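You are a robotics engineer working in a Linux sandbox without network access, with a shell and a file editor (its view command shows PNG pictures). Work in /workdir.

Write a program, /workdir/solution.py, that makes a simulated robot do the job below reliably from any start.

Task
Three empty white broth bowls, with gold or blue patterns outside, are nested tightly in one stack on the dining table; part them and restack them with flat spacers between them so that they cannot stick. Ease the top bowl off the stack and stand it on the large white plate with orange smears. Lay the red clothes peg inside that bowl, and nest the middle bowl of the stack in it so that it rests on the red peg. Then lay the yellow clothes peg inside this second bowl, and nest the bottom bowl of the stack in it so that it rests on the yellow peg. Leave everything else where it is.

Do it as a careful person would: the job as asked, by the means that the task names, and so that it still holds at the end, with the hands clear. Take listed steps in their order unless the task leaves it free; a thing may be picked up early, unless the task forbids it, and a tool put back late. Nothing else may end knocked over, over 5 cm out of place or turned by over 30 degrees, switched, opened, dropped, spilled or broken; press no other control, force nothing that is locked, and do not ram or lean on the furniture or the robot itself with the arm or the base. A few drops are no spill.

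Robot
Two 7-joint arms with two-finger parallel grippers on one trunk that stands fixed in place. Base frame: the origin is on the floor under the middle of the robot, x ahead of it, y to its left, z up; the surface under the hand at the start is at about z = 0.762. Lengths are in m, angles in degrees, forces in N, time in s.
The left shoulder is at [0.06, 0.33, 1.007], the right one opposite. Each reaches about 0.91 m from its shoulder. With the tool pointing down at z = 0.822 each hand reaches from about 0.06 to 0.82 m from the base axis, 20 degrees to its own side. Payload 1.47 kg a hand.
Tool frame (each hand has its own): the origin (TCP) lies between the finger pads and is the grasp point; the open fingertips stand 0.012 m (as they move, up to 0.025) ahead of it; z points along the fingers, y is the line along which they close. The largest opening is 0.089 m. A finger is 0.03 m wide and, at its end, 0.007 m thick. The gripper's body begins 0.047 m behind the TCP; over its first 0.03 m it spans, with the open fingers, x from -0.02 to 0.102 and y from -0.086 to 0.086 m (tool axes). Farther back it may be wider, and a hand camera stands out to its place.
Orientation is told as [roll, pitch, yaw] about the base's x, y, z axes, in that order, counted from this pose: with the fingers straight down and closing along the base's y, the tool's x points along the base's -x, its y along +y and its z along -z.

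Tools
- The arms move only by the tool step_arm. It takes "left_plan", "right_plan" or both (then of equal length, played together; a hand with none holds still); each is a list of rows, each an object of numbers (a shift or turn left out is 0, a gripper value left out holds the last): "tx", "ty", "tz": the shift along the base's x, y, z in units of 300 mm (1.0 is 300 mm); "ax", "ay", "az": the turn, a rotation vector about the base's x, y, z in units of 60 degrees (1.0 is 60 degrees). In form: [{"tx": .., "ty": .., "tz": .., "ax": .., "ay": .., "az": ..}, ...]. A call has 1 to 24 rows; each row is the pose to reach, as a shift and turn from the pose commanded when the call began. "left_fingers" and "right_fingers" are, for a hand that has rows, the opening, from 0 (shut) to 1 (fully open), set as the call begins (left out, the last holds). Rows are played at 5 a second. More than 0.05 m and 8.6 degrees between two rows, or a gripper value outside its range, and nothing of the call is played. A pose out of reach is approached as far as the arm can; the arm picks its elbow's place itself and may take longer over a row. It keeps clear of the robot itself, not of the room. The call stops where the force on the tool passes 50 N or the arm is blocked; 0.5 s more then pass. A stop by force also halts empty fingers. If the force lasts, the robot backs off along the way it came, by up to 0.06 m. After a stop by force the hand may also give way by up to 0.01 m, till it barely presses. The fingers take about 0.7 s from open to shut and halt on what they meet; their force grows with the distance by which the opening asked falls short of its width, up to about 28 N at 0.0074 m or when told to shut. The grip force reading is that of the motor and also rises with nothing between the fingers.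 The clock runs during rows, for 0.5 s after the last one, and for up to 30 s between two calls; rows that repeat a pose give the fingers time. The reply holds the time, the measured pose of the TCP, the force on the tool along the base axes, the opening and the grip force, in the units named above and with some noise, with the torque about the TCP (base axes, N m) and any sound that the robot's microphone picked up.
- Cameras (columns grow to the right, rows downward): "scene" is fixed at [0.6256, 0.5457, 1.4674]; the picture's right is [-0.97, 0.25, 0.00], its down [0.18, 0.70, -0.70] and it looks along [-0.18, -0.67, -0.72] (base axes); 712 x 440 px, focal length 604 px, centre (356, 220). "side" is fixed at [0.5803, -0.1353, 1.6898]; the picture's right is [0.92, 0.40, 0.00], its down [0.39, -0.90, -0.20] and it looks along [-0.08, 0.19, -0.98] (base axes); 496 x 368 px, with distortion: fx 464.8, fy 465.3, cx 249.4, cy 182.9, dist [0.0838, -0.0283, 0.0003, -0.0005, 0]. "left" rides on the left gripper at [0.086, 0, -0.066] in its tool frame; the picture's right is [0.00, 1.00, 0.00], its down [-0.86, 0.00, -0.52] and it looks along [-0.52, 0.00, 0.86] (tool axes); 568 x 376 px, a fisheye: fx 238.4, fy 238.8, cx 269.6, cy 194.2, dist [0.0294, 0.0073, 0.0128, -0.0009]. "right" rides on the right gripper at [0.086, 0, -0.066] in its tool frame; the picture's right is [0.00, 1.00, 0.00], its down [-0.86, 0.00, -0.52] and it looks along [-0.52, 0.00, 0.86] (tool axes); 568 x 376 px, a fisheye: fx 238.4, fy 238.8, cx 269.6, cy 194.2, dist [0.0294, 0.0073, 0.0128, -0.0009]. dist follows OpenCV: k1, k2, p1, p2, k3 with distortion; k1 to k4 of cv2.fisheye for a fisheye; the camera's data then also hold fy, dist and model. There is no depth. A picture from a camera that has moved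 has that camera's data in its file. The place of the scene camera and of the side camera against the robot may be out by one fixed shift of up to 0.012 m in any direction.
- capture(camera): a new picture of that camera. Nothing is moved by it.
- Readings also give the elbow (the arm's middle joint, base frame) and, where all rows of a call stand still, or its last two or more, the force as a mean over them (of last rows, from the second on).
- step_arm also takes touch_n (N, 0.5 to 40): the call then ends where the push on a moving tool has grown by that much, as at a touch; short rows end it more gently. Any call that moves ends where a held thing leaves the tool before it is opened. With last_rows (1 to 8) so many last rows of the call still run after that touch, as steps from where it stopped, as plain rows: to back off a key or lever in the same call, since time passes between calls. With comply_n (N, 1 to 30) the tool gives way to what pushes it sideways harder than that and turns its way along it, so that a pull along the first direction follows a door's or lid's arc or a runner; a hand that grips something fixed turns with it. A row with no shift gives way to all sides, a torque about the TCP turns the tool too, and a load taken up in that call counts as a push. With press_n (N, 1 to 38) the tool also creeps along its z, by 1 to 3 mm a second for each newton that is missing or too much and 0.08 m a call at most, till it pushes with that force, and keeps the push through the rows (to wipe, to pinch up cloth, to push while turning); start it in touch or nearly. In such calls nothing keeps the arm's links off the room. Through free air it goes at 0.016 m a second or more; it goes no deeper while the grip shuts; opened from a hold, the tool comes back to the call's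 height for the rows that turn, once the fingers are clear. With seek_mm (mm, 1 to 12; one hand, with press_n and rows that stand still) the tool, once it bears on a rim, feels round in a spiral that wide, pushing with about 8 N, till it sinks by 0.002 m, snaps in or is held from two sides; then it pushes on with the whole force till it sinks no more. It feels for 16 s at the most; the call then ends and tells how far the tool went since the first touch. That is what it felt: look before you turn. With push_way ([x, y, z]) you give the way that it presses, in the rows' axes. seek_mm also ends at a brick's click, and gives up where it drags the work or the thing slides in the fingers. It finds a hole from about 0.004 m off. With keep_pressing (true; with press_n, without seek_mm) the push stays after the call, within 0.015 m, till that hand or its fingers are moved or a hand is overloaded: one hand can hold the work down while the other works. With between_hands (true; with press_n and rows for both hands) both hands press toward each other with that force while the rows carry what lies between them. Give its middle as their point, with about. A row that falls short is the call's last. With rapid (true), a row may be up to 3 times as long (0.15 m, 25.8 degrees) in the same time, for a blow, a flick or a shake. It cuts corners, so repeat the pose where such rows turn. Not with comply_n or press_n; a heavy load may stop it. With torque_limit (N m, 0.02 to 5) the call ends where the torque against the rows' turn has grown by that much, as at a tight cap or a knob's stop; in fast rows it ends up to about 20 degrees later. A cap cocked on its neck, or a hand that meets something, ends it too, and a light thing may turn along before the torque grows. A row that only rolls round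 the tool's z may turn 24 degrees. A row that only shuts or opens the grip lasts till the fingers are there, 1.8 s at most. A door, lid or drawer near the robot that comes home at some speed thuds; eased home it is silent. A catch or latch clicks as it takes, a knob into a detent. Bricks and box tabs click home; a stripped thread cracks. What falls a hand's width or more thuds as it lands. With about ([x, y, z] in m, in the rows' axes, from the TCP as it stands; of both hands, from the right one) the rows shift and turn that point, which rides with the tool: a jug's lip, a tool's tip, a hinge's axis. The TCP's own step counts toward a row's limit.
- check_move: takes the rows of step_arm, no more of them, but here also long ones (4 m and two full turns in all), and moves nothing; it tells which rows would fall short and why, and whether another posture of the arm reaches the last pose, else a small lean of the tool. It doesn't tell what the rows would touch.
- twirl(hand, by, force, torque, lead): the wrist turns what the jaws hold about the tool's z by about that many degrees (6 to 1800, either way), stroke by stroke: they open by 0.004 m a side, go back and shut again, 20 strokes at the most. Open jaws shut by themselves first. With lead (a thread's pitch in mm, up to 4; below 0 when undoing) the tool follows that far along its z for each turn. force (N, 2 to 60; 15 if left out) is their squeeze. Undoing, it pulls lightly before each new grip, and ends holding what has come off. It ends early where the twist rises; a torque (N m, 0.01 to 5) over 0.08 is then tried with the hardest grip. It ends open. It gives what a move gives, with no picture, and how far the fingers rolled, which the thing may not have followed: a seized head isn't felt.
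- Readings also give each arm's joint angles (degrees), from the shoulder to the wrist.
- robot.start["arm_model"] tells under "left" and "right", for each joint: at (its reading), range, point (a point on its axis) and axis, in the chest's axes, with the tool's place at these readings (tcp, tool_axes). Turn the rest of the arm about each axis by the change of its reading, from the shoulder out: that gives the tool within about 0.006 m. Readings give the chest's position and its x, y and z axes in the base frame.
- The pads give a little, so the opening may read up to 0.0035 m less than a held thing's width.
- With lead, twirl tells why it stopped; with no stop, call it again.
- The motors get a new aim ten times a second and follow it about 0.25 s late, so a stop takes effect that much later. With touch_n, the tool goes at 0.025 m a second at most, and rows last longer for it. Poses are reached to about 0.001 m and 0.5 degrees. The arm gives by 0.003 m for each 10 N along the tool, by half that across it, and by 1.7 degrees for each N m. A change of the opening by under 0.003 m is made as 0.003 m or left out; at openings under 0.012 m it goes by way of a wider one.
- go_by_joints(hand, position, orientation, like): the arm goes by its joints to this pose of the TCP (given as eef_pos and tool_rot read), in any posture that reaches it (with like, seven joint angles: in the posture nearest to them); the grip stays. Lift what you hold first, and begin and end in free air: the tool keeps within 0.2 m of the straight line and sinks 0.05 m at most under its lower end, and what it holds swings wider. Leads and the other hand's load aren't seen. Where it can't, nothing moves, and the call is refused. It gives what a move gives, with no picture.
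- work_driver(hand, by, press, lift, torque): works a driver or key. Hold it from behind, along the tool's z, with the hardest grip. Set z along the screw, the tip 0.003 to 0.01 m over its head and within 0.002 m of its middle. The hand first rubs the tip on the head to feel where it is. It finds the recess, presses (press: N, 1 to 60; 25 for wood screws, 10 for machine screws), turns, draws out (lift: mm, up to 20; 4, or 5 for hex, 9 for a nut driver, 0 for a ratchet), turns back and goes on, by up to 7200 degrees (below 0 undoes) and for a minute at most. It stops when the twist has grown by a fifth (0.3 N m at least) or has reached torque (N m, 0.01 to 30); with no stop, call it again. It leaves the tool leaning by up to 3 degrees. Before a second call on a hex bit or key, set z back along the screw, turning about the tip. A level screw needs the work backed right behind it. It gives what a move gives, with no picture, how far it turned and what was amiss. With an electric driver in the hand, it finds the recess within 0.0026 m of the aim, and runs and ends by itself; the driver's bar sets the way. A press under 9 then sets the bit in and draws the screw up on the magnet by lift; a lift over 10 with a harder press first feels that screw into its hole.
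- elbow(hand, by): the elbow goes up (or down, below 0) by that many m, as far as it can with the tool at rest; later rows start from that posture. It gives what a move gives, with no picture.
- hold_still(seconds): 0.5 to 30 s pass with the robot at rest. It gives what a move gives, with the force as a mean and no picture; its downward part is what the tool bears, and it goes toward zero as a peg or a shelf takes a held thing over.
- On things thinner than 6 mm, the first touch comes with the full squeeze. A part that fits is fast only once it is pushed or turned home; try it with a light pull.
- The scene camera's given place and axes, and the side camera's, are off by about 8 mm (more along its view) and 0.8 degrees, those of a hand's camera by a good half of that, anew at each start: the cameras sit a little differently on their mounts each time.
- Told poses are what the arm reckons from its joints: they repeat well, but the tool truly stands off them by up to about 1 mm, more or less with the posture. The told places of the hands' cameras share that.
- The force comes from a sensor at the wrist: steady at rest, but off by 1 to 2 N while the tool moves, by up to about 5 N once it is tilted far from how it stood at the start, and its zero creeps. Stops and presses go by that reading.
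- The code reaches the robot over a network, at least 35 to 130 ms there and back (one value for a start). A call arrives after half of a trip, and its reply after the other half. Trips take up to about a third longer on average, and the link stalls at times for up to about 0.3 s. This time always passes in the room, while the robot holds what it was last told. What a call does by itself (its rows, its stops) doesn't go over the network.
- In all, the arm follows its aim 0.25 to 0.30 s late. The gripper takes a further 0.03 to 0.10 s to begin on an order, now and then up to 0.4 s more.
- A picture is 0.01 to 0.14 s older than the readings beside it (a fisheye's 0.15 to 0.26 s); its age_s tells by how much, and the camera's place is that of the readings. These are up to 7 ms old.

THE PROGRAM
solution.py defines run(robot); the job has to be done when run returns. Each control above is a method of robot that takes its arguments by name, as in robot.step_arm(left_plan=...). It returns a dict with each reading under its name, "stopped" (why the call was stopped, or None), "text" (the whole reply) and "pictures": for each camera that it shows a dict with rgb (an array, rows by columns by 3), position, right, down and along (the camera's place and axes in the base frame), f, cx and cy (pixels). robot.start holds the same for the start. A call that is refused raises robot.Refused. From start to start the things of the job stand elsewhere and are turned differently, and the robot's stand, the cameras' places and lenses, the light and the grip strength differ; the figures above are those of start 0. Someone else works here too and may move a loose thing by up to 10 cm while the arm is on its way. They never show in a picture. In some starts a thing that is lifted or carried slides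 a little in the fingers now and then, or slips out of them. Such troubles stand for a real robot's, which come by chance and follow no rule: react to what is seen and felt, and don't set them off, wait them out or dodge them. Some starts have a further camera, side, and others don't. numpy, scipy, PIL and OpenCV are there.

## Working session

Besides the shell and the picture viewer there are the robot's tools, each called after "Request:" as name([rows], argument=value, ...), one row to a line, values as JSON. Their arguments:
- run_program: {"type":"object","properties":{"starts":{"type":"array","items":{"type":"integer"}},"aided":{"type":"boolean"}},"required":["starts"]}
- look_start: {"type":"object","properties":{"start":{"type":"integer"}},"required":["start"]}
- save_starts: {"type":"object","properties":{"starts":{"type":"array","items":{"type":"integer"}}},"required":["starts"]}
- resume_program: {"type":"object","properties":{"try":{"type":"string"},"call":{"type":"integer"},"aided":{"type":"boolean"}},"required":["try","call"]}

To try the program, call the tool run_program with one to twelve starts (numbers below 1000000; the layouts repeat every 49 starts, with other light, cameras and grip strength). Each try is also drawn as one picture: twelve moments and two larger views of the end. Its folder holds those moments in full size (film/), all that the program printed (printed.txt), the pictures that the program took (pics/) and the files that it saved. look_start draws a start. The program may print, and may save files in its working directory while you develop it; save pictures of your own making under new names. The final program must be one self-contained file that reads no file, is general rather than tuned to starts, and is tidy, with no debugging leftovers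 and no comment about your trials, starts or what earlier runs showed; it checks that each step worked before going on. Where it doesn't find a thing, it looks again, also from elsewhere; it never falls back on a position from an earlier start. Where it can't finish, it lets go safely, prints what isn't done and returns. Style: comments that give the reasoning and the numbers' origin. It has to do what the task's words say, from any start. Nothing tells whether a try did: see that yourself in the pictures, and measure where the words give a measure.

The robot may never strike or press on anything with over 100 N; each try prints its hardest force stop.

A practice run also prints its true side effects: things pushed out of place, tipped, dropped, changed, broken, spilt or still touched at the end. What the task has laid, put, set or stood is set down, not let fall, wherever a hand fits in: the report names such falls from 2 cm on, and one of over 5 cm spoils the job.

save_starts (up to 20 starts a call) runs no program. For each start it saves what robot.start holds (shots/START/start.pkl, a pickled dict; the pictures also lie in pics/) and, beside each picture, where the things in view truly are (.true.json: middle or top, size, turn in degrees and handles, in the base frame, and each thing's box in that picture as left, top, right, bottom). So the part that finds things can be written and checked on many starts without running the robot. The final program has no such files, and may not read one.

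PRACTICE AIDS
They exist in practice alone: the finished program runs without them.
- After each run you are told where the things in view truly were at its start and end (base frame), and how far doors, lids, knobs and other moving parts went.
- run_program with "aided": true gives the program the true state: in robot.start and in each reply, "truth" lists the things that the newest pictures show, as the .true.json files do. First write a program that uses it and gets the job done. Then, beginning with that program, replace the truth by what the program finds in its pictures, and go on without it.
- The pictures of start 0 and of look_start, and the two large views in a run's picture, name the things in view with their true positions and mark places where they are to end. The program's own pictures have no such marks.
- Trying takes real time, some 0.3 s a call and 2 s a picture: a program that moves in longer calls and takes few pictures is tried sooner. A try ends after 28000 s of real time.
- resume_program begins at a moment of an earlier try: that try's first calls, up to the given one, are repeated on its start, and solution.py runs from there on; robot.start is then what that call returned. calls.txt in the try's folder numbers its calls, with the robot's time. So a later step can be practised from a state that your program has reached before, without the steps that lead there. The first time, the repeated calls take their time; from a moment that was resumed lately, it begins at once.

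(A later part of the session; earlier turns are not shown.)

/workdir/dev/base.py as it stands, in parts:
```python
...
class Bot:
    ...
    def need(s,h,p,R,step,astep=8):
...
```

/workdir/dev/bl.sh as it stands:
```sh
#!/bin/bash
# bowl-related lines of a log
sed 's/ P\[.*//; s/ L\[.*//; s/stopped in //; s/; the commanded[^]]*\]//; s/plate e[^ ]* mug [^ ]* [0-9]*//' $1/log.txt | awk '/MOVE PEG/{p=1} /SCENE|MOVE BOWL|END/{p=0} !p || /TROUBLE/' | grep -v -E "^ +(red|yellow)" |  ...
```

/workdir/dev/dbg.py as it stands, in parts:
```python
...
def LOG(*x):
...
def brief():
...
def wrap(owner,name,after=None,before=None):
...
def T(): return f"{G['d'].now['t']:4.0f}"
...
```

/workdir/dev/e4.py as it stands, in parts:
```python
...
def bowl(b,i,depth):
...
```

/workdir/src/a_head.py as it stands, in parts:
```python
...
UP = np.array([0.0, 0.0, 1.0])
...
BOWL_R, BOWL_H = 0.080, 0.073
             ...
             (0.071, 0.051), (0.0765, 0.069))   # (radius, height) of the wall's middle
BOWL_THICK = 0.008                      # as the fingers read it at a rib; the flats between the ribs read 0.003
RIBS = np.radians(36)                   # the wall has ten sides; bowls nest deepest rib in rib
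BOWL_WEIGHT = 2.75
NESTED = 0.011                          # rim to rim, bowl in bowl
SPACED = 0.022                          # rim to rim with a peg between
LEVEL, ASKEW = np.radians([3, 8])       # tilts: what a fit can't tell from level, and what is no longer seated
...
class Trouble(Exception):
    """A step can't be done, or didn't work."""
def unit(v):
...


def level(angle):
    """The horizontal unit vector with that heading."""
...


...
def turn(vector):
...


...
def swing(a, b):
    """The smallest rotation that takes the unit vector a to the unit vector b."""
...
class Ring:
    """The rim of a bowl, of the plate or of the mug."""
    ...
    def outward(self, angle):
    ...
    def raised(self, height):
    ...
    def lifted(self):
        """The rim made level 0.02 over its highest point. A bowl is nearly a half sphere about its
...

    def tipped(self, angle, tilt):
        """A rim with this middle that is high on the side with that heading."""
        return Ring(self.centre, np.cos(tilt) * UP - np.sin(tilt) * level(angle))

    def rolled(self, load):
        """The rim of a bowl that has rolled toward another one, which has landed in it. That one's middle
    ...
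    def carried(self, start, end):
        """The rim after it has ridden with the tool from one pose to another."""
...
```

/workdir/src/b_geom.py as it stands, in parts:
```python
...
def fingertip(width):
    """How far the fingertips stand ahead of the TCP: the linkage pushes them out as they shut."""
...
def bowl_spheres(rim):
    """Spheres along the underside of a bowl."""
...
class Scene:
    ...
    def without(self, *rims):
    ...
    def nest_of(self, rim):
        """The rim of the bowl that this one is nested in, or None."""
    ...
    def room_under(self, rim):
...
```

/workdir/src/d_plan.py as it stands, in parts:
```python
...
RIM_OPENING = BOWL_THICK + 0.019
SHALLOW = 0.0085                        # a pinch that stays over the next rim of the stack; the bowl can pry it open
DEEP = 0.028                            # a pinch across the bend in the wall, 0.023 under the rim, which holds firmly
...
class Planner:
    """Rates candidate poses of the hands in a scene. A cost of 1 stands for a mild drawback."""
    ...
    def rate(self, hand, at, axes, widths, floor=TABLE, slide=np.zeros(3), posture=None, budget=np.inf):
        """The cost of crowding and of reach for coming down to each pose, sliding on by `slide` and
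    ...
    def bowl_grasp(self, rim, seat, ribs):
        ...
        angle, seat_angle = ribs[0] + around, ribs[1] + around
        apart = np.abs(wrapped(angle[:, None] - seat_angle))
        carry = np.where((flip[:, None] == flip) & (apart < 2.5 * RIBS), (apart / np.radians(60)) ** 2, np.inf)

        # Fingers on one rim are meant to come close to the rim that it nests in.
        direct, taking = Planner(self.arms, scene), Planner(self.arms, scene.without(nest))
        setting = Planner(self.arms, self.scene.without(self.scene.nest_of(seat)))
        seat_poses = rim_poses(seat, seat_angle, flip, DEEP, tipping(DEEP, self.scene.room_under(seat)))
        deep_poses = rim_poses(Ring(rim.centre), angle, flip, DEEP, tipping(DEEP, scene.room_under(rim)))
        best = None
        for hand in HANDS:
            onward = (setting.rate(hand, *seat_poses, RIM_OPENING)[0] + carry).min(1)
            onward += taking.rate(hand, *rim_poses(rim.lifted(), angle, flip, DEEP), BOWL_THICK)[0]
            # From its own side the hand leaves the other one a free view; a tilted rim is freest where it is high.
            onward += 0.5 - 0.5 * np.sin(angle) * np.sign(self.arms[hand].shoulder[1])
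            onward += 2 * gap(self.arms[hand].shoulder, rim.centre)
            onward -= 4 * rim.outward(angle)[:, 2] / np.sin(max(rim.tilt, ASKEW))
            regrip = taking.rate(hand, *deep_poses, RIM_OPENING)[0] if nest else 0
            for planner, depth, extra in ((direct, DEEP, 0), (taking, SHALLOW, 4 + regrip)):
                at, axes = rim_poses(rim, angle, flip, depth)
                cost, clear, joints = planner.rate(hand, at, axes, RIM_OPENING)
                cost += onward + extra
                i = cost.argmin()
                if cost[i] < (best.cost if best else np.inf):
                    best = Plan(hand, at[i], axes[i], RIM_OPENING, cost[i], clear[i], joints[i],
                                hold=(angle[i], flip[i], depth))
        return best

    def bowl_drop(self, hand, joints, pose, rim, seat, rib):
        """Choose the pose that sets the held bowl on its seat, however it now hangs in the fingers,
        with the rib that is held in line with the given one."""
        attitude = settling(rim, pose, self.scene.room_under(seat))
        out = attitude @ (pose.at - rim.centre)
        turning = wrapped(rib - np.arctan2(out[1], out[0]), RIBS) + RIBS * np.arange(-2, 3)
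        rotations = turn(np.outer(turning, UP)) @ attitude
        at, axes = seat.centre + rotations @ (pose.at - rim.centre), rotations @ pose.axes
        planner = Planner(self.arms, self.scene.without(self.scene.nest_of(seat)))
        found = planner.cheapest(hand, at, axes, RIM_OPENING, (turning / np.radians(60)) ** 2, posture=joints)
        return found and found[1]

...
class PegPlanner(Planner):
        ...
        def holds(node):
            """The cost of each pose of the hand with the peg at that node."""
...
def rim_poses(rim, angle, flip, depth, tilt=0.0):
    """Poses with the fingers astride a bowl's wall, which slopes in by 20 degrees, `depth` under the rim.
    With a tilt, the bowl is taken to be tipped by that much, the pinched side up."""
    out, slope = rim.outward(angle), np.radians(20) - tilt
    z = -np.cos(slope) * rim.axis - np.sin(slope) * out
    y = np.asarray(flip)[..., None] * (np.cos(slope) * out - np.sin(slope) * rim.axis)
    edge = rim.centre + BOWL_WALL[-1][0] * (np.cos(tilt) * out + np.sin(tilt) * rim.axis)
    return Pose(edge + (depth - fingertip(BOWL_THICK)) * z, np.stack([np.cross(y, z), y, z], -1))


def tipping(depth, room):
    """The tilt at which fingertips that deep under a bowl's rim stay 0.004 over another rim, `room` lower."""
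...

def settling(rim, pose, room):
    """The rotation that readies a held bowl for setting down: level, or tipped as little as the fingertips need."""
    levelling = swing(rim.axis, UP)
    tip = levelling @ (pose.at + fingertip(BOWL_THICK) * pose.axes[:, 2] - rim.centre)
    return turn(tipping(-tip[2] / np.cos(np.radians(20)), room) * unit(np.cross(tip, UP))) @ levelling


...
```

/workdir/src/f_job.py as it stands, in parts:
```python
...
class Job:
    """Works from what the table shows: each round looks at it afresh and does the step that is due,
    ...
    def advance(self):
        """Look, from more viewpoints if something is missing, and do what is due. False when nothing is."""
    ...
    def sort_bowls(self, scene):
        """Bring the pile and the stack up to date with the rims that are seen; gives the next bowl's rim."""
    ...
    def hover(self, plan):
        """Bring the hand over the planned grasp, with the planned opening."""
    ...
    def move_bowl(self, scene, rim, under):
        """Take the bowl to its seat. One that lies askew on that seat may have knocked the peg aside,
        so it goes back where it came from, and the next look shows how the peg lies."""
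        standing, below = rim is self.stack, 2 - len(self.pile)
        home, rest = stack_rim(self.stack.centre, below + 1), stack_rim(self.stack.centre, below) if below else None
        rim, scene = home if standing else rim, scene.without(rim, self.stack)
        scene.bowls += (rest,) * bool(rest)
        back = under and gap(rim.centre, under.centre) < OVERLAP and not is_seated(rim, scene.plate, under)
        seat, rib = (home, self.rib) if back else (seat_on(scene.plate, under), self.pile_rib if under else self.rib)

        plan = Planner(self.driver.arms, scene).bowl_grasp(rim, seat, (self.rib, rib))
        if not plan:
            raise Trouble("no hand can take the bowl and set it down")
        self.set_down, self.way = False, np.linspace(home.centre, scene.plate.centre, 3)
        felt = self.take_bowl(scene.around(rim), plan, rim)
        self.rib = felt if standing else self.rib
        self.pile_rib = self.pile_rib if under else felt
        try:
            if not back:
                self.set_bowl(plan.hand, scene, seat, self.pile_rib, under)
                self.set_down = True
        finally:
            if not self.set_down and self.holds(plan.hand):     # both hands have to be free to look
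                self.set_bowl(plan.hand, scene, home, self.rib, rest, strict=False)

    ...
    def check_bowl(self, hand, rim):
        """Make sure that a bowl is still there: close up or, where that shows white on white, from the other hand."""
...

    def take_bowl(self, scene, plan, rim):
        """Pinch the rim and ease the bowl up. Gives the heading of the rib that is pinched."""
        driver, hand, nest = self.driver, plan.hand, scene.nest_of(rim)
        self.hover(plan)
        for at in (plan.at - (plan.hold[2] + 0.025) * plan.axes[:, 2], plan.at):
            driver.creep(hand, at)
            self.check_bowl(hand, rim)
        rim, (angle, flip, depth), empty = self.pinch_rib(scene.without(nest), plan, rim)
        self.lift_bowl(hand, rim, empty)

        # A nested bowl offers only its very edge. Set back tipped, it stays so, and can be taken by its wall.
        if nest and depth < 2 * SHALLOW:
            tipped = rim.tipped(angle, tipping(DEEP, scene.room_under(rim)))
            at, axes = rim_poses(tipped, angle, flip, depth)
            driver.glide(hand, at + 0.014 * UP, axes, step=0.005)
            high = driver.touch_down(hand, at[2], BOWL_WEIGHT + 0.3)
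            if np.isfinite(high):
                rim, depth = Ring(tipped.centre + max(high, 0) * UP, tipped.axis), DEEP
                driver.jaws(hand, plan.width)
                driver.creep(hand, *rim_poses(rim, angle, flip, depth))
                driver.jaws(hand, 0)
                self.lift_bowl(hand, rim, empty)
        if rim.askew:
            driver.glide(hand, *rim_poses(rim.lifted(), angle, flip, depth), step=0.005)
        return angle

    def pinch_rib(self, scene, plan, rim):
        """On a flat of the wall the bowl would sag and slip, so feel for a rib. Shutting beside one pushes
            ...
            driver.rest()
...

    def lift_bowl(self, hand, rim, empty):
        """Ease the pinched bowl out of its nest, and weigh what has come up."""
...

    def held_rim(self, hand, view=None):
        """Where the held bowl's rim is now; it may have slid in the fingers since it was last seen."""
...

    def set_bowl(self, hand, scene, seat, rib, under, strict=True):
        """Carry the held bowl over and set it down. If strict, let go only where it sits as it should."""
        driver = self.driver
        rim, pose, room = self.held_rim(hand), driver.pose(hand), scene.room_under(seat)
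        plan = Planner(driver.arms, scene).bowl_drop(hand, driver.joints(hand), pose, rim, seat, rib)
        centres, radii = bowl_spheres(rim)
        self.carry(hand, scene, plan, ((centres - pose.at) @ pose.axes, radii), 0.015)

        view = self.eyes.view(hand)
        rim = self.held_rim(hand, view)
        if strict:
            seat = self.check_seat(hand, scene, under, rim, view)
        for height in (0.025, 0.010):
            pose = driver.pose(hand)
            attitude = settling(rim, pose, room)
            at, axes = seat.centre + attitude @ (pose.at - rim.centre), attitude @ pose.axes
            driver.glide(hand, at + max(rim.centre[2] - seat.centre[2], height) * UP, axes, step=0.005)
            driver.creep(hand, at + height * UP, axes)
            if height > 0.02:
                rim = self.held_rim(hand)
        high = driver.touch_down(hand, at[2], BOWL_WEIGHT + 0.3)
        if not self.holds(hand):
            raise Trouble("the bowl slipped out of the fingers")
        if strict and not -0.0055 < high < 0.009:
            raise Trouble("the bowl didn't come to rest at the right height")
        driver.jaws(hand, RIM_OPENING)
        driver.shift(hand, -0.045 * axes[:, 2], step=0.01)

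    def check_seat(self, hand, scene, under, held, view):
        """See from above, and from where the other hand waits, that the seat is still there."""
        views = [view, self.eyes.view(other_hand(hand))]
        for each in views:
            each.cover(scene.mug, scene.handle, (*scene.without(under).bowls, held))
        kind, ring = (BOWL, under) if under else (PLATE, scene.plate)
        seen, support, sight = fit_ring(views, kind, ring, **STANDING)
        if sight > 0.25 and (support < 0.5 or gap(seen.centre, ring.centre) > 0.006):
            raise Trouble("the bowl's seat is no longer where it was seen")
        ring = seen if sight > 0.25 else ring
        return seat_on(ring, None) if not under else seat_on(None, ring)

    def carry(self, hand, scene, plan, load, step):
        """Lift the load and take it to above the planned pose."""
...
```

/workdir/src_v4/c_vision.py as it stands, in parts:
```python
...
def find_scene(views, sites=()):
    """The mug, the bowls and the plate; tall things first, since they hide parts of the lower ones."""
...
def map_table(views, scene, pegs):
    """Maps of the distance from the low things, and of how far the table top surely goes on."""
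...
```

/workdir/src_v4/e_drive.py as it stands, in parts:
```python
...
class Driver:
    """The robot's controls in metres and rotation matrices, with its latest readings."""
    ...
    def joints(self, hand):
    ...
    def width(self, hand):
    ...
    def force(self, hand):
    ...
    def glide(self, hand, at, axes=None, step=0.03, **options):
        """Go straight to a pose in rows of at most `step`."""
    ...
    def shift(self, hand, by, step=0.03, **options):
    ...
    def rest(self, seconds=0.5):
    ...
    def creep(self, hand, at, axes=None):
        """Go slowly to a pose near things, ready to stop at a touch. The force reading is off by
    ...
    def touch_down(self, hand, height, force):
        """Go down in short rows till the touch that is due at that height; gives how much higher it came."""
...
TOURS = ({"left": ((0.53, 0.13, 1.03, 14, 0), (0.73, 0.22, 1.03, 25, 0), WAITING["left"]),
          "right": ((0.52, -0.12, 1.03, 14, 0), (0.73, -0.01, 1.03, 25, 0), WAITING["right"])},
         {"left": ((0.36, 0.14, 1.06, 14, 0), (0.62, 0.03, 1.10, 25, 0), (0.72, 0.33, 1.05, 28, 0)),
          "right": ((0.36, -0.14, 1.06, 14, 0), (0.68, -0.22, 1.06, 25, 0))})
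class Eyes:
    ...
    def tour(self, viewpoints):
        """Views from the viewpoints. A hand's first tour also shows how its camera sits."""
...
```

```bash
cd /workdir && dev/bl.sh runs/025_start6 220 | head -150
```

```text
  29 SCENE #0+6 e[1.0,-1.2,-1.0]t0.6/0  | B[590,-120,821]t0y-90 B[590,-120,810]t0y-90 B[590,-120,798]t0y-90
  29 MOVE BOWL step 0
       plan r c5.2 cl24 lean20 w27 at[543,-187,872] 234.0 1 0.0085
  48   fit #6 e[1.3,-0.2,-0.6]t0.1/0 s0.33 v0.68
  49   fit #7 e[2.0,1.7,-0.0]t0.3/0 s0.94 v1.00
  52   fit #8 e[-0.5,0.3,-0.8]t0.1/0 s0.47 v0.63
  56   shut 0.0076 [-1.8  1.1 -0.1] B[590,-120,821]t1y-91 B[590,-120,810]t0y-91 B[590,-120,798]t0y-90
  62   touch 2.4 F [-1.6 -0.9 -1.6] w 0.0076 B[586,-127,827]t13y-91 B[592,-119,810]t1y-92 B[592,-119,799]t1y-91
  67   shut 0.0086 [-1.3 -0.7 -0.2] B[590,-121,823]t5y-92 B[592,-119,810]t1y-92 B[592,-119,799]t1y-91
  72   taken w 0.0076 F [ 0.2 -0.3 -2.6] rib 234.0
  73   fit #9 e[-6.4,-1.9,11.0]t6.1/1 s0.33 v0.59
  73   fit #9 e[16.8,-23.7,11.0]t3.6/1 s0.54 v0.64
       to r c0.0 cl24 lean20 w27 at[567,43,836]
  79   carried z 0.9324 w 0.0076 B[615,109,888]t1y-92 B[591,-119,810]t0y-93 B[591,-119,798]t0y-92
  80   fit #10 e[-9.7,-16.9,15.0]t5.9/1 s0.28 v0.58
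  80   fit #10 e[1.2,1.8,-1.4]t1.4/1 s0.96 v0.62
  82   fit #11 e[1.1,-1.1,0.6]t0.1/0 s0.98 v1.31
  87   fit #12 e[0.4,0.0,-0.9]t0.4/0 s1.00 v0.59
  92   touch -1.1 F [ 0.2  0.1 -1.7] w 0.0076 B[611,104,803]t0y-92 B[591,-119,810]t0y-93 B[591,-119,798]t0y-92
 122 SCENE #13+6 e[1.4,-0.5,-0.8]t0.6/0 e[1.0,-0.3,0.7]t0.3/0  | B[611,104,802]t0y-91 B[591,-119,810]t0y-93 B[591,-119,798]t0y-92
 193 SCENE #21+6 e[1.4,-0.7,-0.9]t0.7/0 e[1.2,-0.3,0.5]t0.3/0  | B[611,104,802]t0y-91 B[591,-119,810]t0y-93 B[591,-119,798]t0y-92
 193 MOVE BOWL step 2
       plan r c5.1 cl24 lean20 w27 at[593,-201,861] 270.0 1 0.0085
 213   fit #27 e[-0.8,1.4,-1.1]t0.3/0 s0.82 v0.68
 216   fit #28 e[-0.9,0.3,-0.7]t0.2/0 s0.81 v0.64
 219   shut 0.0072 [-1.   1.  -0.3] B[611,104,802]t0y-91 B[594,-118,810]t2y-95 B[594,-118,799]t1y-96
 226   touch 9.2 F [ 0.2  0.  -2.5] w 0.0076 B[611,104,802]t0y-91 B[594,-130,819]t17y-96 B[595,-118,798]t0y-97
 230   shut 0.0072 [-0.9 -1.  -0.3] B[611,104,802]t0y-91 B[597,-118,811]t4y-99 B[596,-115,798]t0y-100
 235   taken w 0.0072 F [ 0.1 -0.4 -1.8] rib 270.0
 236   fit #29 e[-7.9,6.3,46.1]t5.8/17 s0.22 v0.58
 236   fit #29 e[-3.5,-4.3,12.9]t17.6/17 s0.39 v0.59
       to r c0.0 cl24 lean12 w27 at[612,29,867]
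 238   ! right [592,-194,929] [ 0.   0.  -0.3] row 3 (right hand): the held thing left the tool B[611,104,802]t0y-91 B[590,-111,810]t1y-92 B[590,-111,798]t0y-93
 238 TROUBLE the load slipped out of the fingers | B[611,104,802]t0y-91 B[590,-111,810]t1y-92 B[590,-111,798]t0y-93
 265 SCENE #30+6 e[1.0,-0.7,-0.8]t0.5/1 e[1.4,-0.3,0.6]t0.2/0  | B[611,104,802]t0y-91 B[590,-111,810]t1y-92 B[590,-111,798]t0y-93
 265 MOVE BOWL step 2
       plan l c5.4 cl24 lean20 w27 at[591,-30,861] 450.0 -1 0.0085
 285   fit #36 e[-0.7,-1.0,0.6]t0.2/1 s0.90 v0.70
 288   fit #37 e[-0.6,-1.1,1.0]t0.3/1 s0.94 v0.69
 292   shut 0.0076 [-0.1  1.4  0.1] B[611,104,802]t0y-91 B[590,-111,810]t1y-93 B[590,-111,798]t0y-93
 299   touch 2.8 F [ 0.5  1.1 -1.9] w 0.0076 B[611,104,802]t0y-91 B[590,-102,817]t14y-93 B[590,-112,799]t1y-93
 304   shut 0.0079 [-0.4  1.1  0.4] B[611,104,802]t0y-91 B[590,-104,815]t12y-93 B[590,-114,799]t0y-93
 309   taken w 0.0079 F [-0.1 -0.8 -2.5] rib 450.0
 310   fit #38 e[-0.2,-1.1,1.8]t0.6/1 s0.92 v0.58
       to l c0.0 cl24 lean12 w27 at[612,180,868]
 316   carried z 0.9343 w 0.0079 B[611,104,802]t0y-91 B[613,109,890]t7y-92 B[590,-114,798]t0y-93
 317   fit #39 e[-0.2,-1.3,1.8]t6.8/7 s0.82 v0.57
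 317   fit #39 e[-0.2,-1.3,1.7]t6.8/7 s0.82 v0.57
 319   fit #40 e[0.3,-1.0,1.8]t0.2/0 s0.83 v0.97
 323   fit #41 e[-0.6,2.0,3.5]t7.5/8 s0.88 v0.57
 327   touch 4.0 F [ 0.2 -0.4 -1.1] w 0.0079 B[611,104,802]t0y-91 B[612,106,827]t8y-92 B[590,-114,798]t0y-93
 357 SCENE #42+6 e[1.1,-0.4,0.1]t0.5/0 e[0.6,-0.0,-0.1]t5.3/6  | B[611,104,802]t0y-91 B[613,106,823]t6y-89 B[590,-114,798]t0y-93
 429 SCENE #50+6 e[1.3,-0.4,-0.0]t0.5/0 e[0.6,-0.4,-0.5]t4.9/6  | B[611,104,802]t0y-91 B[613,106,823]t6y-90 B[590,-114,798]t0y-93
 429 MOVE BOWL step 4
       plan r c1.1 cl24 lean20 w27 at[591,-190,832] 630.0 1 0.028
 446   fit #56 e[-0.3,1.4,-0.3]t0.2/0 s0.92 v0.68
 450   fit #57 e[-1.0,1.0,0.0]t0.3/0 s0.89 v0.62
 454   shut 0.0076 [-0.8  0.   0. ] B[611,104,802]t0y-91 B[613,106,823]t6y-90 B[592,-113,799]t1y-95
 457   taken w 0.0076 F [ 0.5 -0.4 -3. ] rib 630.0
 458   fit #58 e[-1.5,1.0,-0.8]t1.5/1 s0.94 v0.57
       to r c0.0 cl24 lean13 w27 at[610,28,887]
 465   carried z 0.953 w 0.0076 B[611,104,802]t0y-91 B[613,106,823]t6y-90 B[612,100,911]t7y-95
 466   fit #59 e[-0.6,0.1,-0.3]t6.8/7 s1.00 v0.58
 467   fit #60 e[-0.6,0.8,-1.6]t5.0/6 s0.85 v0.93
 472   fit #61 e[-1.1,-0.9,0.5]t7.2/7 s0.96 v0.57
 476   touch 1.6 F [-1.  -0.6 -1.8] w 0.0076 B[611,104,802]t0y-92 B[614,106,823]t5y-90 B[609,103,845]t7y-94
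 506 SCENE #62+6 e[0.8,-0.0,-0.3]t5.1/5  | B[611,104,802]t0y-92 B[613,106,823]t6y-90 B[610,102,844]t5y-92
 506 END 744s real B[611,104,802]t0y-92 B[613,106,823]t6y-90 B[610,102,844]t5y-92
```

```bash
cd /workdir && cp -r src src_v5 && python - <<'EOF'
import re
def sub(path, old, new, n=1):
    s=open(path).read(); assert s.count(old)==n, (path, old, s.count(old)); open(path,'w').write(s.replace(old,new))
A,B,D,F='src/a_head.py','src/b_geom.py','src/d_plan.py','src/f_job.py'
sub(A,'''SPACED = 0.022 ''','''TWISTED = 0.021                         # rim to rim with the ribs of one on the flats of the other
SPACED = 0.022 ''')
sub(A,'''    def tipped(self, angle, tilt):
        """A rim with this middle that is high on the side with that heading."""
        return Ring(self.centre, np.cos(tilt) * UP - np.sin(tilt) * level(angle))

''','')
sub(D,'''        deep_poses = rim_poses(Ring(rim.centre), angle, flip, DEEP, tipping(DEEP, scene.room_under(rim)))
''','''        deep_poses = nest and rim_poses(nest.raised(TWISTED), angle + RIBS / 2, flip, DEEP, tipping(DEEP, TWISTED))
''')
sub(D,'''            regrip = taking.rate(hand, *deep_poses, RIM_OPENING)[0] if nest else 0
            for planner, depth, extra in ((direct, DEEP, 0), (taking, SHALLOW, 4 + regrip)):
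''','''            regrip = taking.rate(hand, *deep_poses, RIM_OPENING)[0] if nest else np.zeros(len(angle))
            regrip = np.minimum(regrip, np.roll(regrip, 2)).clip(0, 10)     # it may be twisted either way
            for planner, depth, extra in ((direct, DEEP, 0), (taking, SHALLOW, 4 + regrip)):
''')
sub(D,'''    def bowl_drop(self, hand, joints, pose, rim, seat, rib):
        """Choose the pose that sets the held bowl on its seat, however it now hangs in the fingers,
        with the rib that is held in line with the given one."""
        attitude = settling(rim, pose, self.scene.room_under(seat))
''','''    def bowl_drop(self, hand, joints, pose, rim, seat, rib, depth):
        """Choose the pose that sets the held bowl on its seat, however it now hangs in the fingers,
        with the rib that is held in line with the given one and with room for a pinch of that depth."""
        attitude = settling(rim, pose, tipping(depth, self.scene.room_under(seat)))
''')
sub(D,'''def settling(rim, pose, room):
    """The rotation that readies a held bowl for setting down: level, or tipped as little as the fingertips need."""
    levelling = swing(rim.axis, UP)
    tip = levelling @ (pose.at + fingertip(BOWL_THICK) * pose.axes[:, 2] - rim.centre)
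    return turn(tipping(-tip[2] / np.cos(np.radians(20)), room) * unit(np.cross(tip, UP))) @ levelling
''','''def pinch_depth(rim, pose):
    """How far the fingertips reach down the wall of a held bowl."""
    return (rim.centre - pose.at) @ rim.axis / np.cos(SLOPE) + fingertip(BOWL_THICK)


def settling(rim, pose, tilt):
    """The rotation that gives a held bowl that tilt, with the pinched side up."""
    levelling = swing(rim.axis, UP)
    return turn(tilt * unit(np.cross(levelling @ (pose.at - rim.centre), UP))) @ levelling
''')
sub(D,'''    """Poses with the fingers astride a bowl's wall, which slopes in by 20 degrees, `depth` under the rim.
    With a tilt, the bowl is taken to be tipped by that much, the pinched side up."""
    out, slope = rim.outward(angle), np.radians(20) - tilt
''','''    """Poses with the fingers astride a bowl's wall, `depth` under the rim. With a tilt,
    the bowl is taken to be tipped by that much, the pinched side up."""
    out, slope = rim.outward(angle), SLOPE - tilt
''')
sub(A,'''BOWL_THICK = 0.008 ''','''SLOPE = np.radians(20)                  # of the wall near the rim, from the vertical
BOWL_THICK = 0.008 ''')

s=open(F).read()
i,j=s.index('    def take_bowl('),s.index('    def pinch_rib(')
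s=s[:i]+'''    def take_bowl(self, scene, plan, rim):
        """Pinch the rim, ease the bowl up and weigh it. Gives the heading of the rib that is pinched."""
        driver, hand = self.driver, plan.hand
        self.hover(plan)
        for at in (plan.at - (plan.hold[2] + 0.025) * plan.axes[:, 2], plan.at):
            driver.creep(hand, at)
            self.check_bowl(hand, rim)
        rim, hold, empty = self.pinch_rib(scene.without(scene.nest_of(rim)), plan, rim)
        self.in_hand = driver.pose(hand), rim
        driver.shift(hand, 0.02 * UP, step=0.003)
        driver.rest()
        if not self.holds(hand):
            raise Trouble("the bowl slipped out of the fingers")
        if empty[2] - driver.force(hand)[2] > 1.4 * BOWL_WEIGHT:
            raise Trouble("the next bowl came up with it")
        if rim.askew:
            driver.glide(hand, *rim_poses(rim.lifted(), *hold), step=0.005)
        return hold[0]

'''+s[j:]
i,j=s.index('    def lift_bowl('),s.index('    def held_rim(')
s=s[:i]+'''    def deepen_hold(self, hand, scene, nest):
        """A nested bowl offers only its very edge. Set back twisted by half a side and tipped a little,
        it stands high enough to be taken by its wall; if it sinks back, that is done again."""
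        driver, planner = self.driver, Planner(self.driver.arms, scene)
        for _ in range(3):
            rim, pose = self.held_rim(hand), driver.pose(hand)
            lack = DEEP - pinch_depth(rim, pose)
            plan = lack > 0.0035 and planner.bowl_drop(
                hand, driver.joints(hand), pose, rim, nest.raised(TWISTED), self.rib + RIBS / 2, DEEP)
            if not plan:
                return
            driver.glide(hand, plan.at + 0.012 * UP, plan.axes, step=0.005)
            high = driver.touch_down(hand, plan.at[2], BOWL_WEIGHT + 0.3)
            if not np.isfinite(high):
                return
            self.regrip(hand, lack + min(high, 0.002), 0.012)

    def regrip(self, hand, deeper, lift):
        """Let go of the bowl where it rests, pinch it that much deeper and lift it again."""
        driver, pose, (then, rim) = self.driver, self.driver.pose(hand), self.in_hand
        driver.jaws(hand, RIM_OPENING)
        driver.creep(hand, pose.at + deeper * pose.axes[:, 2])
        driver.jaws(hand, 0)
        self.in_hand = driver.pose(hand), rim.carried(then, pose)
        driver.shift(hand, lift * UP, step=0.003)

'''+s[j:]
i,j=s.index('    def set_bowl('),s.index('    def check_seat(')
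s=s[:i]+'''    def set_bowl(self, hand, scene, seat, rib, under, strict=True):
        """Carry the held bowl over and set it down. If strict, let go only where it sits as it should."""
        driver = self.driver
        rim, pose, room = self.held_rim(hand), driver.pose(hand), scene.room_under(seat)
        plan = Planner(driver.arms, scene).bowl_drop(
            hand, driver.joints(hand), pose, rim, seat, rib, pinch_depth(rim, pose))
        centres, radii = bowl_spheres(rim)
        self.carry(hand, scene, plan, ((centres - pose.at) @ pose.axes, radii), 0.015)

        view = self.eyes.view(hand)
        rim = self.held_rim(hand, view)
        if strict:
            seat = self.check_seat(hand, scene, under, rim, view)
        self.poise(hand, rim, seat, room, 0.025)

        # A deep hold lets the bowl into another one only tipped. There it is taken higher up, and set level.
        for last in (False, True):
            height, excess = self.poise(hand, self.held_rim(hand), seat, room, 0.010)
            high = driver.touch_down(hand, height, BOWL_WEIGHT + 0.3)
            if not self.holds(hand):
                raise Trouble("the bowl slipped out of the fingers")
            if strict and not -0.0055 < high < 0.009:
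                raise Trouble("the bowl didn't come to rest at the right height")
            if last or excess < 0.002:
                break
            self.regrip(hand, -excess, 0.008)
            if not self.holds(hand):    # it has sunk level by itself, out of the fingers' reach
                break
        driver.jaws(hand, RIM_OPENING)
        driver.shift(hand, -0.045 * driver.pose(hand).axes[:, 2], step=0.01)

    def poise(self, hand, rim, seat, room, height):
        """Bring the held bowl that high over its seat, tipped as little as the fingertips need.
        Gives the TCP's height with the bowl seated, and by how much the pinch is too deep to set it level."""
        pose = self.driver.pose(hand)
        tilt = tipping(pinch_depth(rim, pose), room)
        attitude = settling(rim, pose, tilt)
        at, axes = seat.centre + attitude @ (pose.at - rim.centre), attitude @ pose.axes
        self.driver.glide(hand, at + max(rim.centre[2] - seat.centre[2], height) * UP, axes, step=0.005)
        self.driver.creep(hand, at + height * UP, axes)
        return at[2], BOWL_R * np.sin(tilt)

'''+s[j:]
s=s.replace('''        try:
            if not back:
                self.set_bowl(''','''        try:
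            if rest and scene.nest_of(rim) is rest:
                self.deepen_hold(plan.hand, scene, rest)
            if not back:
                self.set_bowl(''')
open(F,'w').write(s)
EOF
cat >> dev/dbg.py <<'EOF'
_jaws=Driver.jaws
def jaws(s,h,w):
    held=0.002<s.width(h)<0.011; _jaws(s,h,w)
    if held and w>0: LOG(T(),'  opened',brief())
Driver.jaws=jaws
wrap(Job,'held_rim',lambda r,s,h,*a:LOG('       depth',round(1000*pinch_depth(r,s.driver.pose(h)),1)))
EOF
cat > dev/e7.py <<'EOF'
# practice harness: bowls only, no pegs (the second bowl is only taken and put back)
def run(robot):
    job=Job(robot)
    try:
        job.advance()
        views=job.eyes.tour(TOURS[0]); scene=find_scene(views,()); bowl=job.sort_bowls(scene)
        scene.low,scene.bare=map_table(views,scene,[])
        job.check_seat=lambda *a: (_ for _ in ()).throw(Trouble('back on purpose'))
        try: job.move_bowl(scene,bowl,job.pile[-1])
        except Trouble: pass
        job.driver.rest()
    except Exception: LOG(traceback.format_exc())
    LOG(T(),'END',brief())
EOF
python dev/build.py dbg e7
```

```text
1996 lines
```

Request:
run_program(starts=[6,17,31,37], aided=true)

```text
start 6: the program ran to its end; ended at 204 s after 131 calls; force stops 0; side effects: none; picture: runs/026_start6/film.png
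truly, at the start (base frame, m): broth bowl middle [0.59, -0.12, 0.821], turned -90.0 degrees; plate middle [0.61, 0.105, 0.771], turned -90.0 degrees; clothes peg middle [0.75, 0.1, 0.766], turned -90.0 degrees; broth bowl middle [0.59, -0.12, 0.81], turned -90.0 degrees; clothes peg middle [0.486, -0.023, 0.766], turned 0.0 degrees; broth bowl middle [0.59, -0.12, 0.798], turned -90.0 degrees; remote power button middle [0.586, -0.28, 0.781], slid to -0.0 (shut 0.0, open 0.002); remote channel button middle [0.605, -0.316, 0.781], slid to -0.0 (shut 0.0, open 0.002); remote control middle [0.615, -0.335, 0.77], turned 28.0 degrees; remote number one button middle [0.62, -0.348, 0.781], slid to -0.0 (shut 0.0, open 0.002); remote number two button middle [0.63, -0.367, 0.781], slid to -0.0 (shut 0.0, open 0.002); remote number three button middle [0.639, -0.386, 0.781], slid to -0.0 (shut 0.0, open 0.002); mug middle [0.753, 0.207, 0.815], turned -80.0 degrees; saucer middle [0.735, -0.035, 0.771], turned -90.0 degrees; teaspoon middle [0.78, -0.119, 0.765], turned -20.0 degrees
truly, at the end (base frame, m): broth bowl middle [0.612, 0.103, 0.802], turned -92.0 degrees; plate middle [0.61, 0.105, 0.771], turned -90.0 degrees; clothes peg middle [0.75, 0.1, 0.766], turned -90.0 degrees; broth bowl middle [0.594, -0.122, 0.812], turned -93.0 degrees; clothes peg middle [0.486, -0.023, 0.766], turned 0.0 degrees; broth bowl middle [0.594, -0.119, 0.798], turned -92.0 degrees; remote power button middle [0.586, -0.28, 0.781], slid to -0.0 (shut 0.0, open 0.002); remote channel button middle [0.605, -0.316, 0.781], slid to -0.0 (shut 0.0, open 0.002); remote control middle [0.615, -0.335, 0.77], turned 28.0 degrees; remote number one button middle [0.62, -0.348, 0.781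], slid to -0.0 (shut 0.0, open 0.002); remote number two button middle [0.63, -0.367, 0.781], slid to -0.0 (shut 0.0, open 0.002); remote number three button middle [0.639, -0.386, 0.781], slid to -0.0 (shut 0.0, open 0.002); teaspoon middle [0.78, -0.119, 0.765], turned -20.0 degrees; saucer middle [0.735, -0.035, 0.771], turned -90.0 degrees; mug middle [0.753, 0.207, 0.815], turned -80.0 degrees; baursak middle [0.96, -0.06, 0.78], turned -51.0 degrees
truly, parts that move: remote power button slides from 0 (shut) to 2 (open) mm: -0 at the start, -0 to -0 on the way, -0 at the end; remote channel button slides from 0 (shut) to 2 (open) mm: -0 at the start, -0 to -0 on the way, -0 at the end; remote number one button slides from 0 (shut) to 2 (open) mm: -0 at the start, -0 to -0 on the way, -0 at the end; remote number two button slides from 0 (shut) to 2 (open) mm: -0 at the start, -0 to -0 on the way, -0 at the end; remote number three button slides from 0 (shut) to 2 (open) mm: -0 at the start, -0 to -0 on the way, -0 at the end

start 17: the program ran to its end; ended at 201 s after 133 calls; force stops 0; side effects: none; picture: runs/026_start17/film.png
truly, at the start (base frame, m): broth bowl middle [0.54, -0.12, 0.821], turned -90.0 degrees; plate middle [0.56, 0.105, 0.771], turned -90.0 degrees; clothes peg middle [0.786, 0.252, 0.766], turned 162.0 degrees; broth bowl middle [0.54, -0.12, 0.81], turned -90.0 degrees; clothes peg middle [0.424, 0.057, 0.766], turned 143.0 degrees; broth bowl middle [0.54, -0.12, 0.798], turned -90.0 degrees; remote power button middle [0.536, -0.28, 0.781], slid to -0.0 (shut 0.0, open 0.002); remote channel button middle [0.555, -0.316, 0.781], slid to -0.0 (shut 0.0, open 0.002); remote control middle [0.565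, -0.335, 0.77], turned 28.0 degrees; remote number one button middle [0.57, -0.348, 0.781], slid to -0.0 (shut 0.0, open 0.002); mug middle [0.703, 0.207, 0.815], turned -80.0 degrees; remote number two button middle [0.58, -0.367, 0.781], slid to -0.0 (shut 0.0, open 0.002); saucer middle [0.685, -0.035, 0.771], turned -90.0 degrees; remote number three button middle [0.589, -0.386, 0.781], slid to -0.0 (shut 0.0, open 0.002); teaspoon middle [0.73, -0.119, 0.765], turned -20.0 degrees
truly, at the end (base frame, m): broth bowl middle [0.557, 0.11, 0.802], turned -91.0 degrees; plate middle [0.56, 0.105, 0.771], turned -90.0 degrees; clothes peg middle [0.786, 0.252, 0.766], turned 162.0 degrees; broth bowl middle [0.538, -0.118, 0.81], turned -51.0 degrees; clothes peg middle [0.424, 0.057, 0.766], turned 143.0 degrees; broth bowl middle [0.538, -0.119, 0.798], turned -87.0 degrees; remote power button middle [0.536, -0.28, 0.781], slid to -0.0 (shut 0.0, open 0.002); remote channel button middle [0.555, -0.316, 0.781], slid to -0.0 (shut 0.0, open 0.002); remote control middle [0.565, -0.335, 0.77], turned 28.0 degrees; remote number one button middle [0.57, -0.348, 0.781], slid to -0.0 (shut 0.0, open 0.002); remote number two button middle [0.58, -0.367, 0.781], slid to -0.0 (shut 0.0, open 0.002); teaspoon middle [0.73, -0.119, 0.765], turned -20.0 degrees; remote number three button middle [0.589, -0.386, 0.781], slid to -0.0 (shut 0.0, open 0.002); saucer middle [0.685, -0.035, 0.771], turned -90.0 degrees; baursak middle [0.91, -0.06, 0.78], turned -51.0 degrees; mug middle [0.703, 0.207, 0.815], turned -80.0 degrees
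truly, parts that move: remote power button slides from 0 (shut) to 2 (open) mm: -0 at the start, -0 to -0 on the way, -0 at the end; remote channel button slides from 0 (shut) to 2 (open) mm: -0 at the start, -0 to -0 on the way, -0 at the end; remote number one button slides from 0 (shut) to 2 (open) mm: -0 at the start, -0 to -0 on the way, -0 at the end; remote number two button slides from 0 (shut) to 2 (open) mm: -0 at the start, -0 to -0 on the way, -0 at the end; remote number three button slides from 0 (shut) to 2 (open) mm: -0 at the start, -0 to -0 on the way, -0 at the end

start 31: the program ran to its end; ended at 196 s after 128 calls; force stops 0; side effects: none; picture: runs/026_start31/film.png
truly, at the start (base frame, m): broth bowl middle [0.54, -0.12, 0.821], turned -90.0 degrees; plate middle [0.56, 0.105, 0.771], turned -90.0 degrees; clothes peg middle [0.818, 0.201, 0.766], turned -114.0 degrees; broth bowl middle [0.54, -0.12, 0.81], turned -90.0 degrees; clothes peg middle [0.43, 0.01, 0.766], turned -90.0 degrees; broth bowl middle [0.54, -0.12, 0.798], turned -90.0 degrees; remote power button middle [0.536, -0.28, 0.781], slid to -0.0 (shut 0.0, open 0.002); remote channel button middle [0.555, -0.316, 0.781], slid to -0.0 (shut 0.0, open 0.002); mug middle [0.703, 0.207, 0.815], turned -80.0 degrees; remote control middle [0.565, -0.335, 0.77], turned 28.0 degrees; remote number one button middle [0.57, -0.348, 0.781], slid to -0.0 (shut 0.0, open 0.002); remote number two button middle [0.58, -0.367, 0.781], slid to -0.0 (shut 0.0, open 0.002); saucer middle [0.685, -0.035, 0.771], turned -90.0 degrees; remote number three button middle [0.589, -0.386, 0.781], slid to -0.0 (shut 0.0, open 0.002); teaspoon middle [0.73, -0.119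, 0.765], turned -20.0 degrees
truly, at the end (base frame, m): broth bowl middle [0.56, 0.108, 0.802], turned -92.0 degrees; plate middle [0.56, 0.105, 0.771], turned -90.0 degrees; clothes peg middle [0.818, 0.201, 0.766], turned -114.0 degrees; broth bowl middle [0.542, -0.122, 0.812], turned -54.0 degrees; clothes peg middle [0.43, 0.01, 0.766], turned -90.0 degrees; broth bowl middle [0.539, -0.118, 0.798], turned -90.0 degrees; remote power button middle [0.536, -0.28, 0.781], slid to -0.0 (shut 0.0, open 0.002); remote channel button middle [0.555, -0.316, 0.781], slid to -0.0 (shut 0.0, open 0.002); remote control middle [0.565, -0.335, 0.77], turned 28.0 degrees; remote number one button middle [0.57, -0.348, 0.781], slid to -0.0 (shut 0.0, open 0.002); teaspoon middle [0.73, -0.119, 0.765], turned -20.0 degrees; remote number two button middle [0.58, -0.367, 0.781], slid to -0.0 (shut 0.0, open 0.002); saucer middle [0.685, -0.035, 0.771], turned -90.0 degrees; remote number three button middle [0.589, -0.386, 0.781], slid to -0.0 (shut 0.0, open 0.002); mug middle [0.703, 0.207, 0.815], turned -80.0 degrees; baursak middle [0.91, -0.06, 0.78], turned -51.0 degrees
truly, parts that move: remote power button slides from 0 (shut) to 2 (open) mm: -0 at the start, -0 to -0 on the way, -0 at the end; remote channel button slides from 0 (shut) to 2 (open) mm: -0 at the start, -0 to -0 on the way, -0 at the end; remote number one button slides from 0 (shut) to 2 (open) mm: -0 at the start, -0 to -0 on the way, -0 at the end; remote number two button slides from 0 (shut) to 2 (open) mm: -0 at the start, -0 to -0 on the way, -0 at the end; remote number three button slides from 0 (shut) to 2 (open) mm: -0 at the start, -0 to -0 on the way, -0 at the end

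start 37: the program ran to its end; ended at 203 s after 128 calls; force stops 0; side effects: none; picture: runs/026_start37/film.png
truly, at the start (base frame, m): broth bowl middle [0.49, -0.12, 0.821], turned -90.0 degrees; plate middle [0.51, 0.105, 0.771], turned -90.0 degrees; clothes peg middle [0.729, 0.163, 0.766], turned 176.0 degrees; broth bowl middle [0.49, -0.12, 0.81], turned -90.0 degrees; clothes peg middle [0.38, 0.01, 0.766], turned -90.0 degrees; broth bowl middle [0.49, -0.12, 0.798], turned -90.0 degrees; remote power button middle [0.486, -0.28, 0.781], slid to -0.0 (shut 0.0, open 0.002); remote channel button middle [0.505, -0.316, 0.781], slid to -0.0 (shut 0.0, open 0.002); remote number one button middle [0.52, -0.348, 0.781], slid to -0.0 (shut 0.0, open 0.002); remote control middle [0.515, -0.335, 0.77], turned 28.0 degrees; remote number two button middle [0.53, -0.367, 0.781], slid to -0.0 (shut 0.0, open 0.002); remote number three button middle [0.539, -0.385, 0.781], slid to -0.0 (shut 0.0, open 0.002); mug middle [0.653, 0.207, 0.815], turned -80.0 degrees; saucer middle [0.635, -0.035, 0.771], turned -90.0 degrees; teaspoon middle [0.68, -0.119, 0.765], turned -20.0 degrees
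truly, at the end (base frame, m): broth bowl middle [0.508, 0.109, 0.802], turned -93.0 degrees; plate middle [0.51, 0.105, 0.771], turned -90.0 degrees; clothes peg middle [0.729, 0.163, 0.766], turned 176.0 degrees; broth bowl middle [0.494, -0.12, 0.811], turned -94.0 degrees; clothes peg middle [0.38, 0.01, 0.766], turned -90.0 degrees; broth bowl middle [0.493, -0.118, 0.798], turned -94.0 degrees; remote power button middle [0.486, -0.28, 0.781], slid to -0.0 (shut 0.0, open 0.002); remote channel button middle [0.505, -0.316, 0.781], slid to -0.0 (shut 0.0, open 0.002); remote control middle [0.515, -0.335, 0.77], turned 28.0 degrees; remote number one button middle [0.52, -0.348, 0.781], slid to -0.0 (shut 0.0, open 0.002); remote number two button middle [0.53, -0.367, 0.781], slid to -0.0 (shut 0.0, open 0.002); remote number three button middle [0.539, -0.385, 0.781], slid to -0.0 (shut 0.0, open 0.002); teaspoon middle [0.68, -0.119, 0.765], turned -20.0 degrees; saucer middle [0.635, -0.035, 0.771], turned -90.0 degrees; mug middle [0.653, 0.207, 0.815], turned -80.0 degrees; baursak middle [0.86, -0.06, 0.78], turned -51.0 degrees
truly, parts that move: remote power button slides from 0 (shut) to 2 (open) mm: -0 at the start, -0 to -0 on the way, -0 at the end; remote channel button slides from 0 (shut) to 2 (open) mm: -0 at the start, -0 to -0 on the way, -0 at the end; remote number one button slides from 0 (shut) to 2 (open) mm: -0 at the start, -0 to -0 on the way, -0 at the end; remote number two button slides from 0 (shut) to 2 (open) mm: -0 at the start, -0 to -0 on the way, -0 at the end; remote number three button slides from 0 (shut) to 2 (open) mm: -0 at the start, -0 to -0 on the way, -0 at the end
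```

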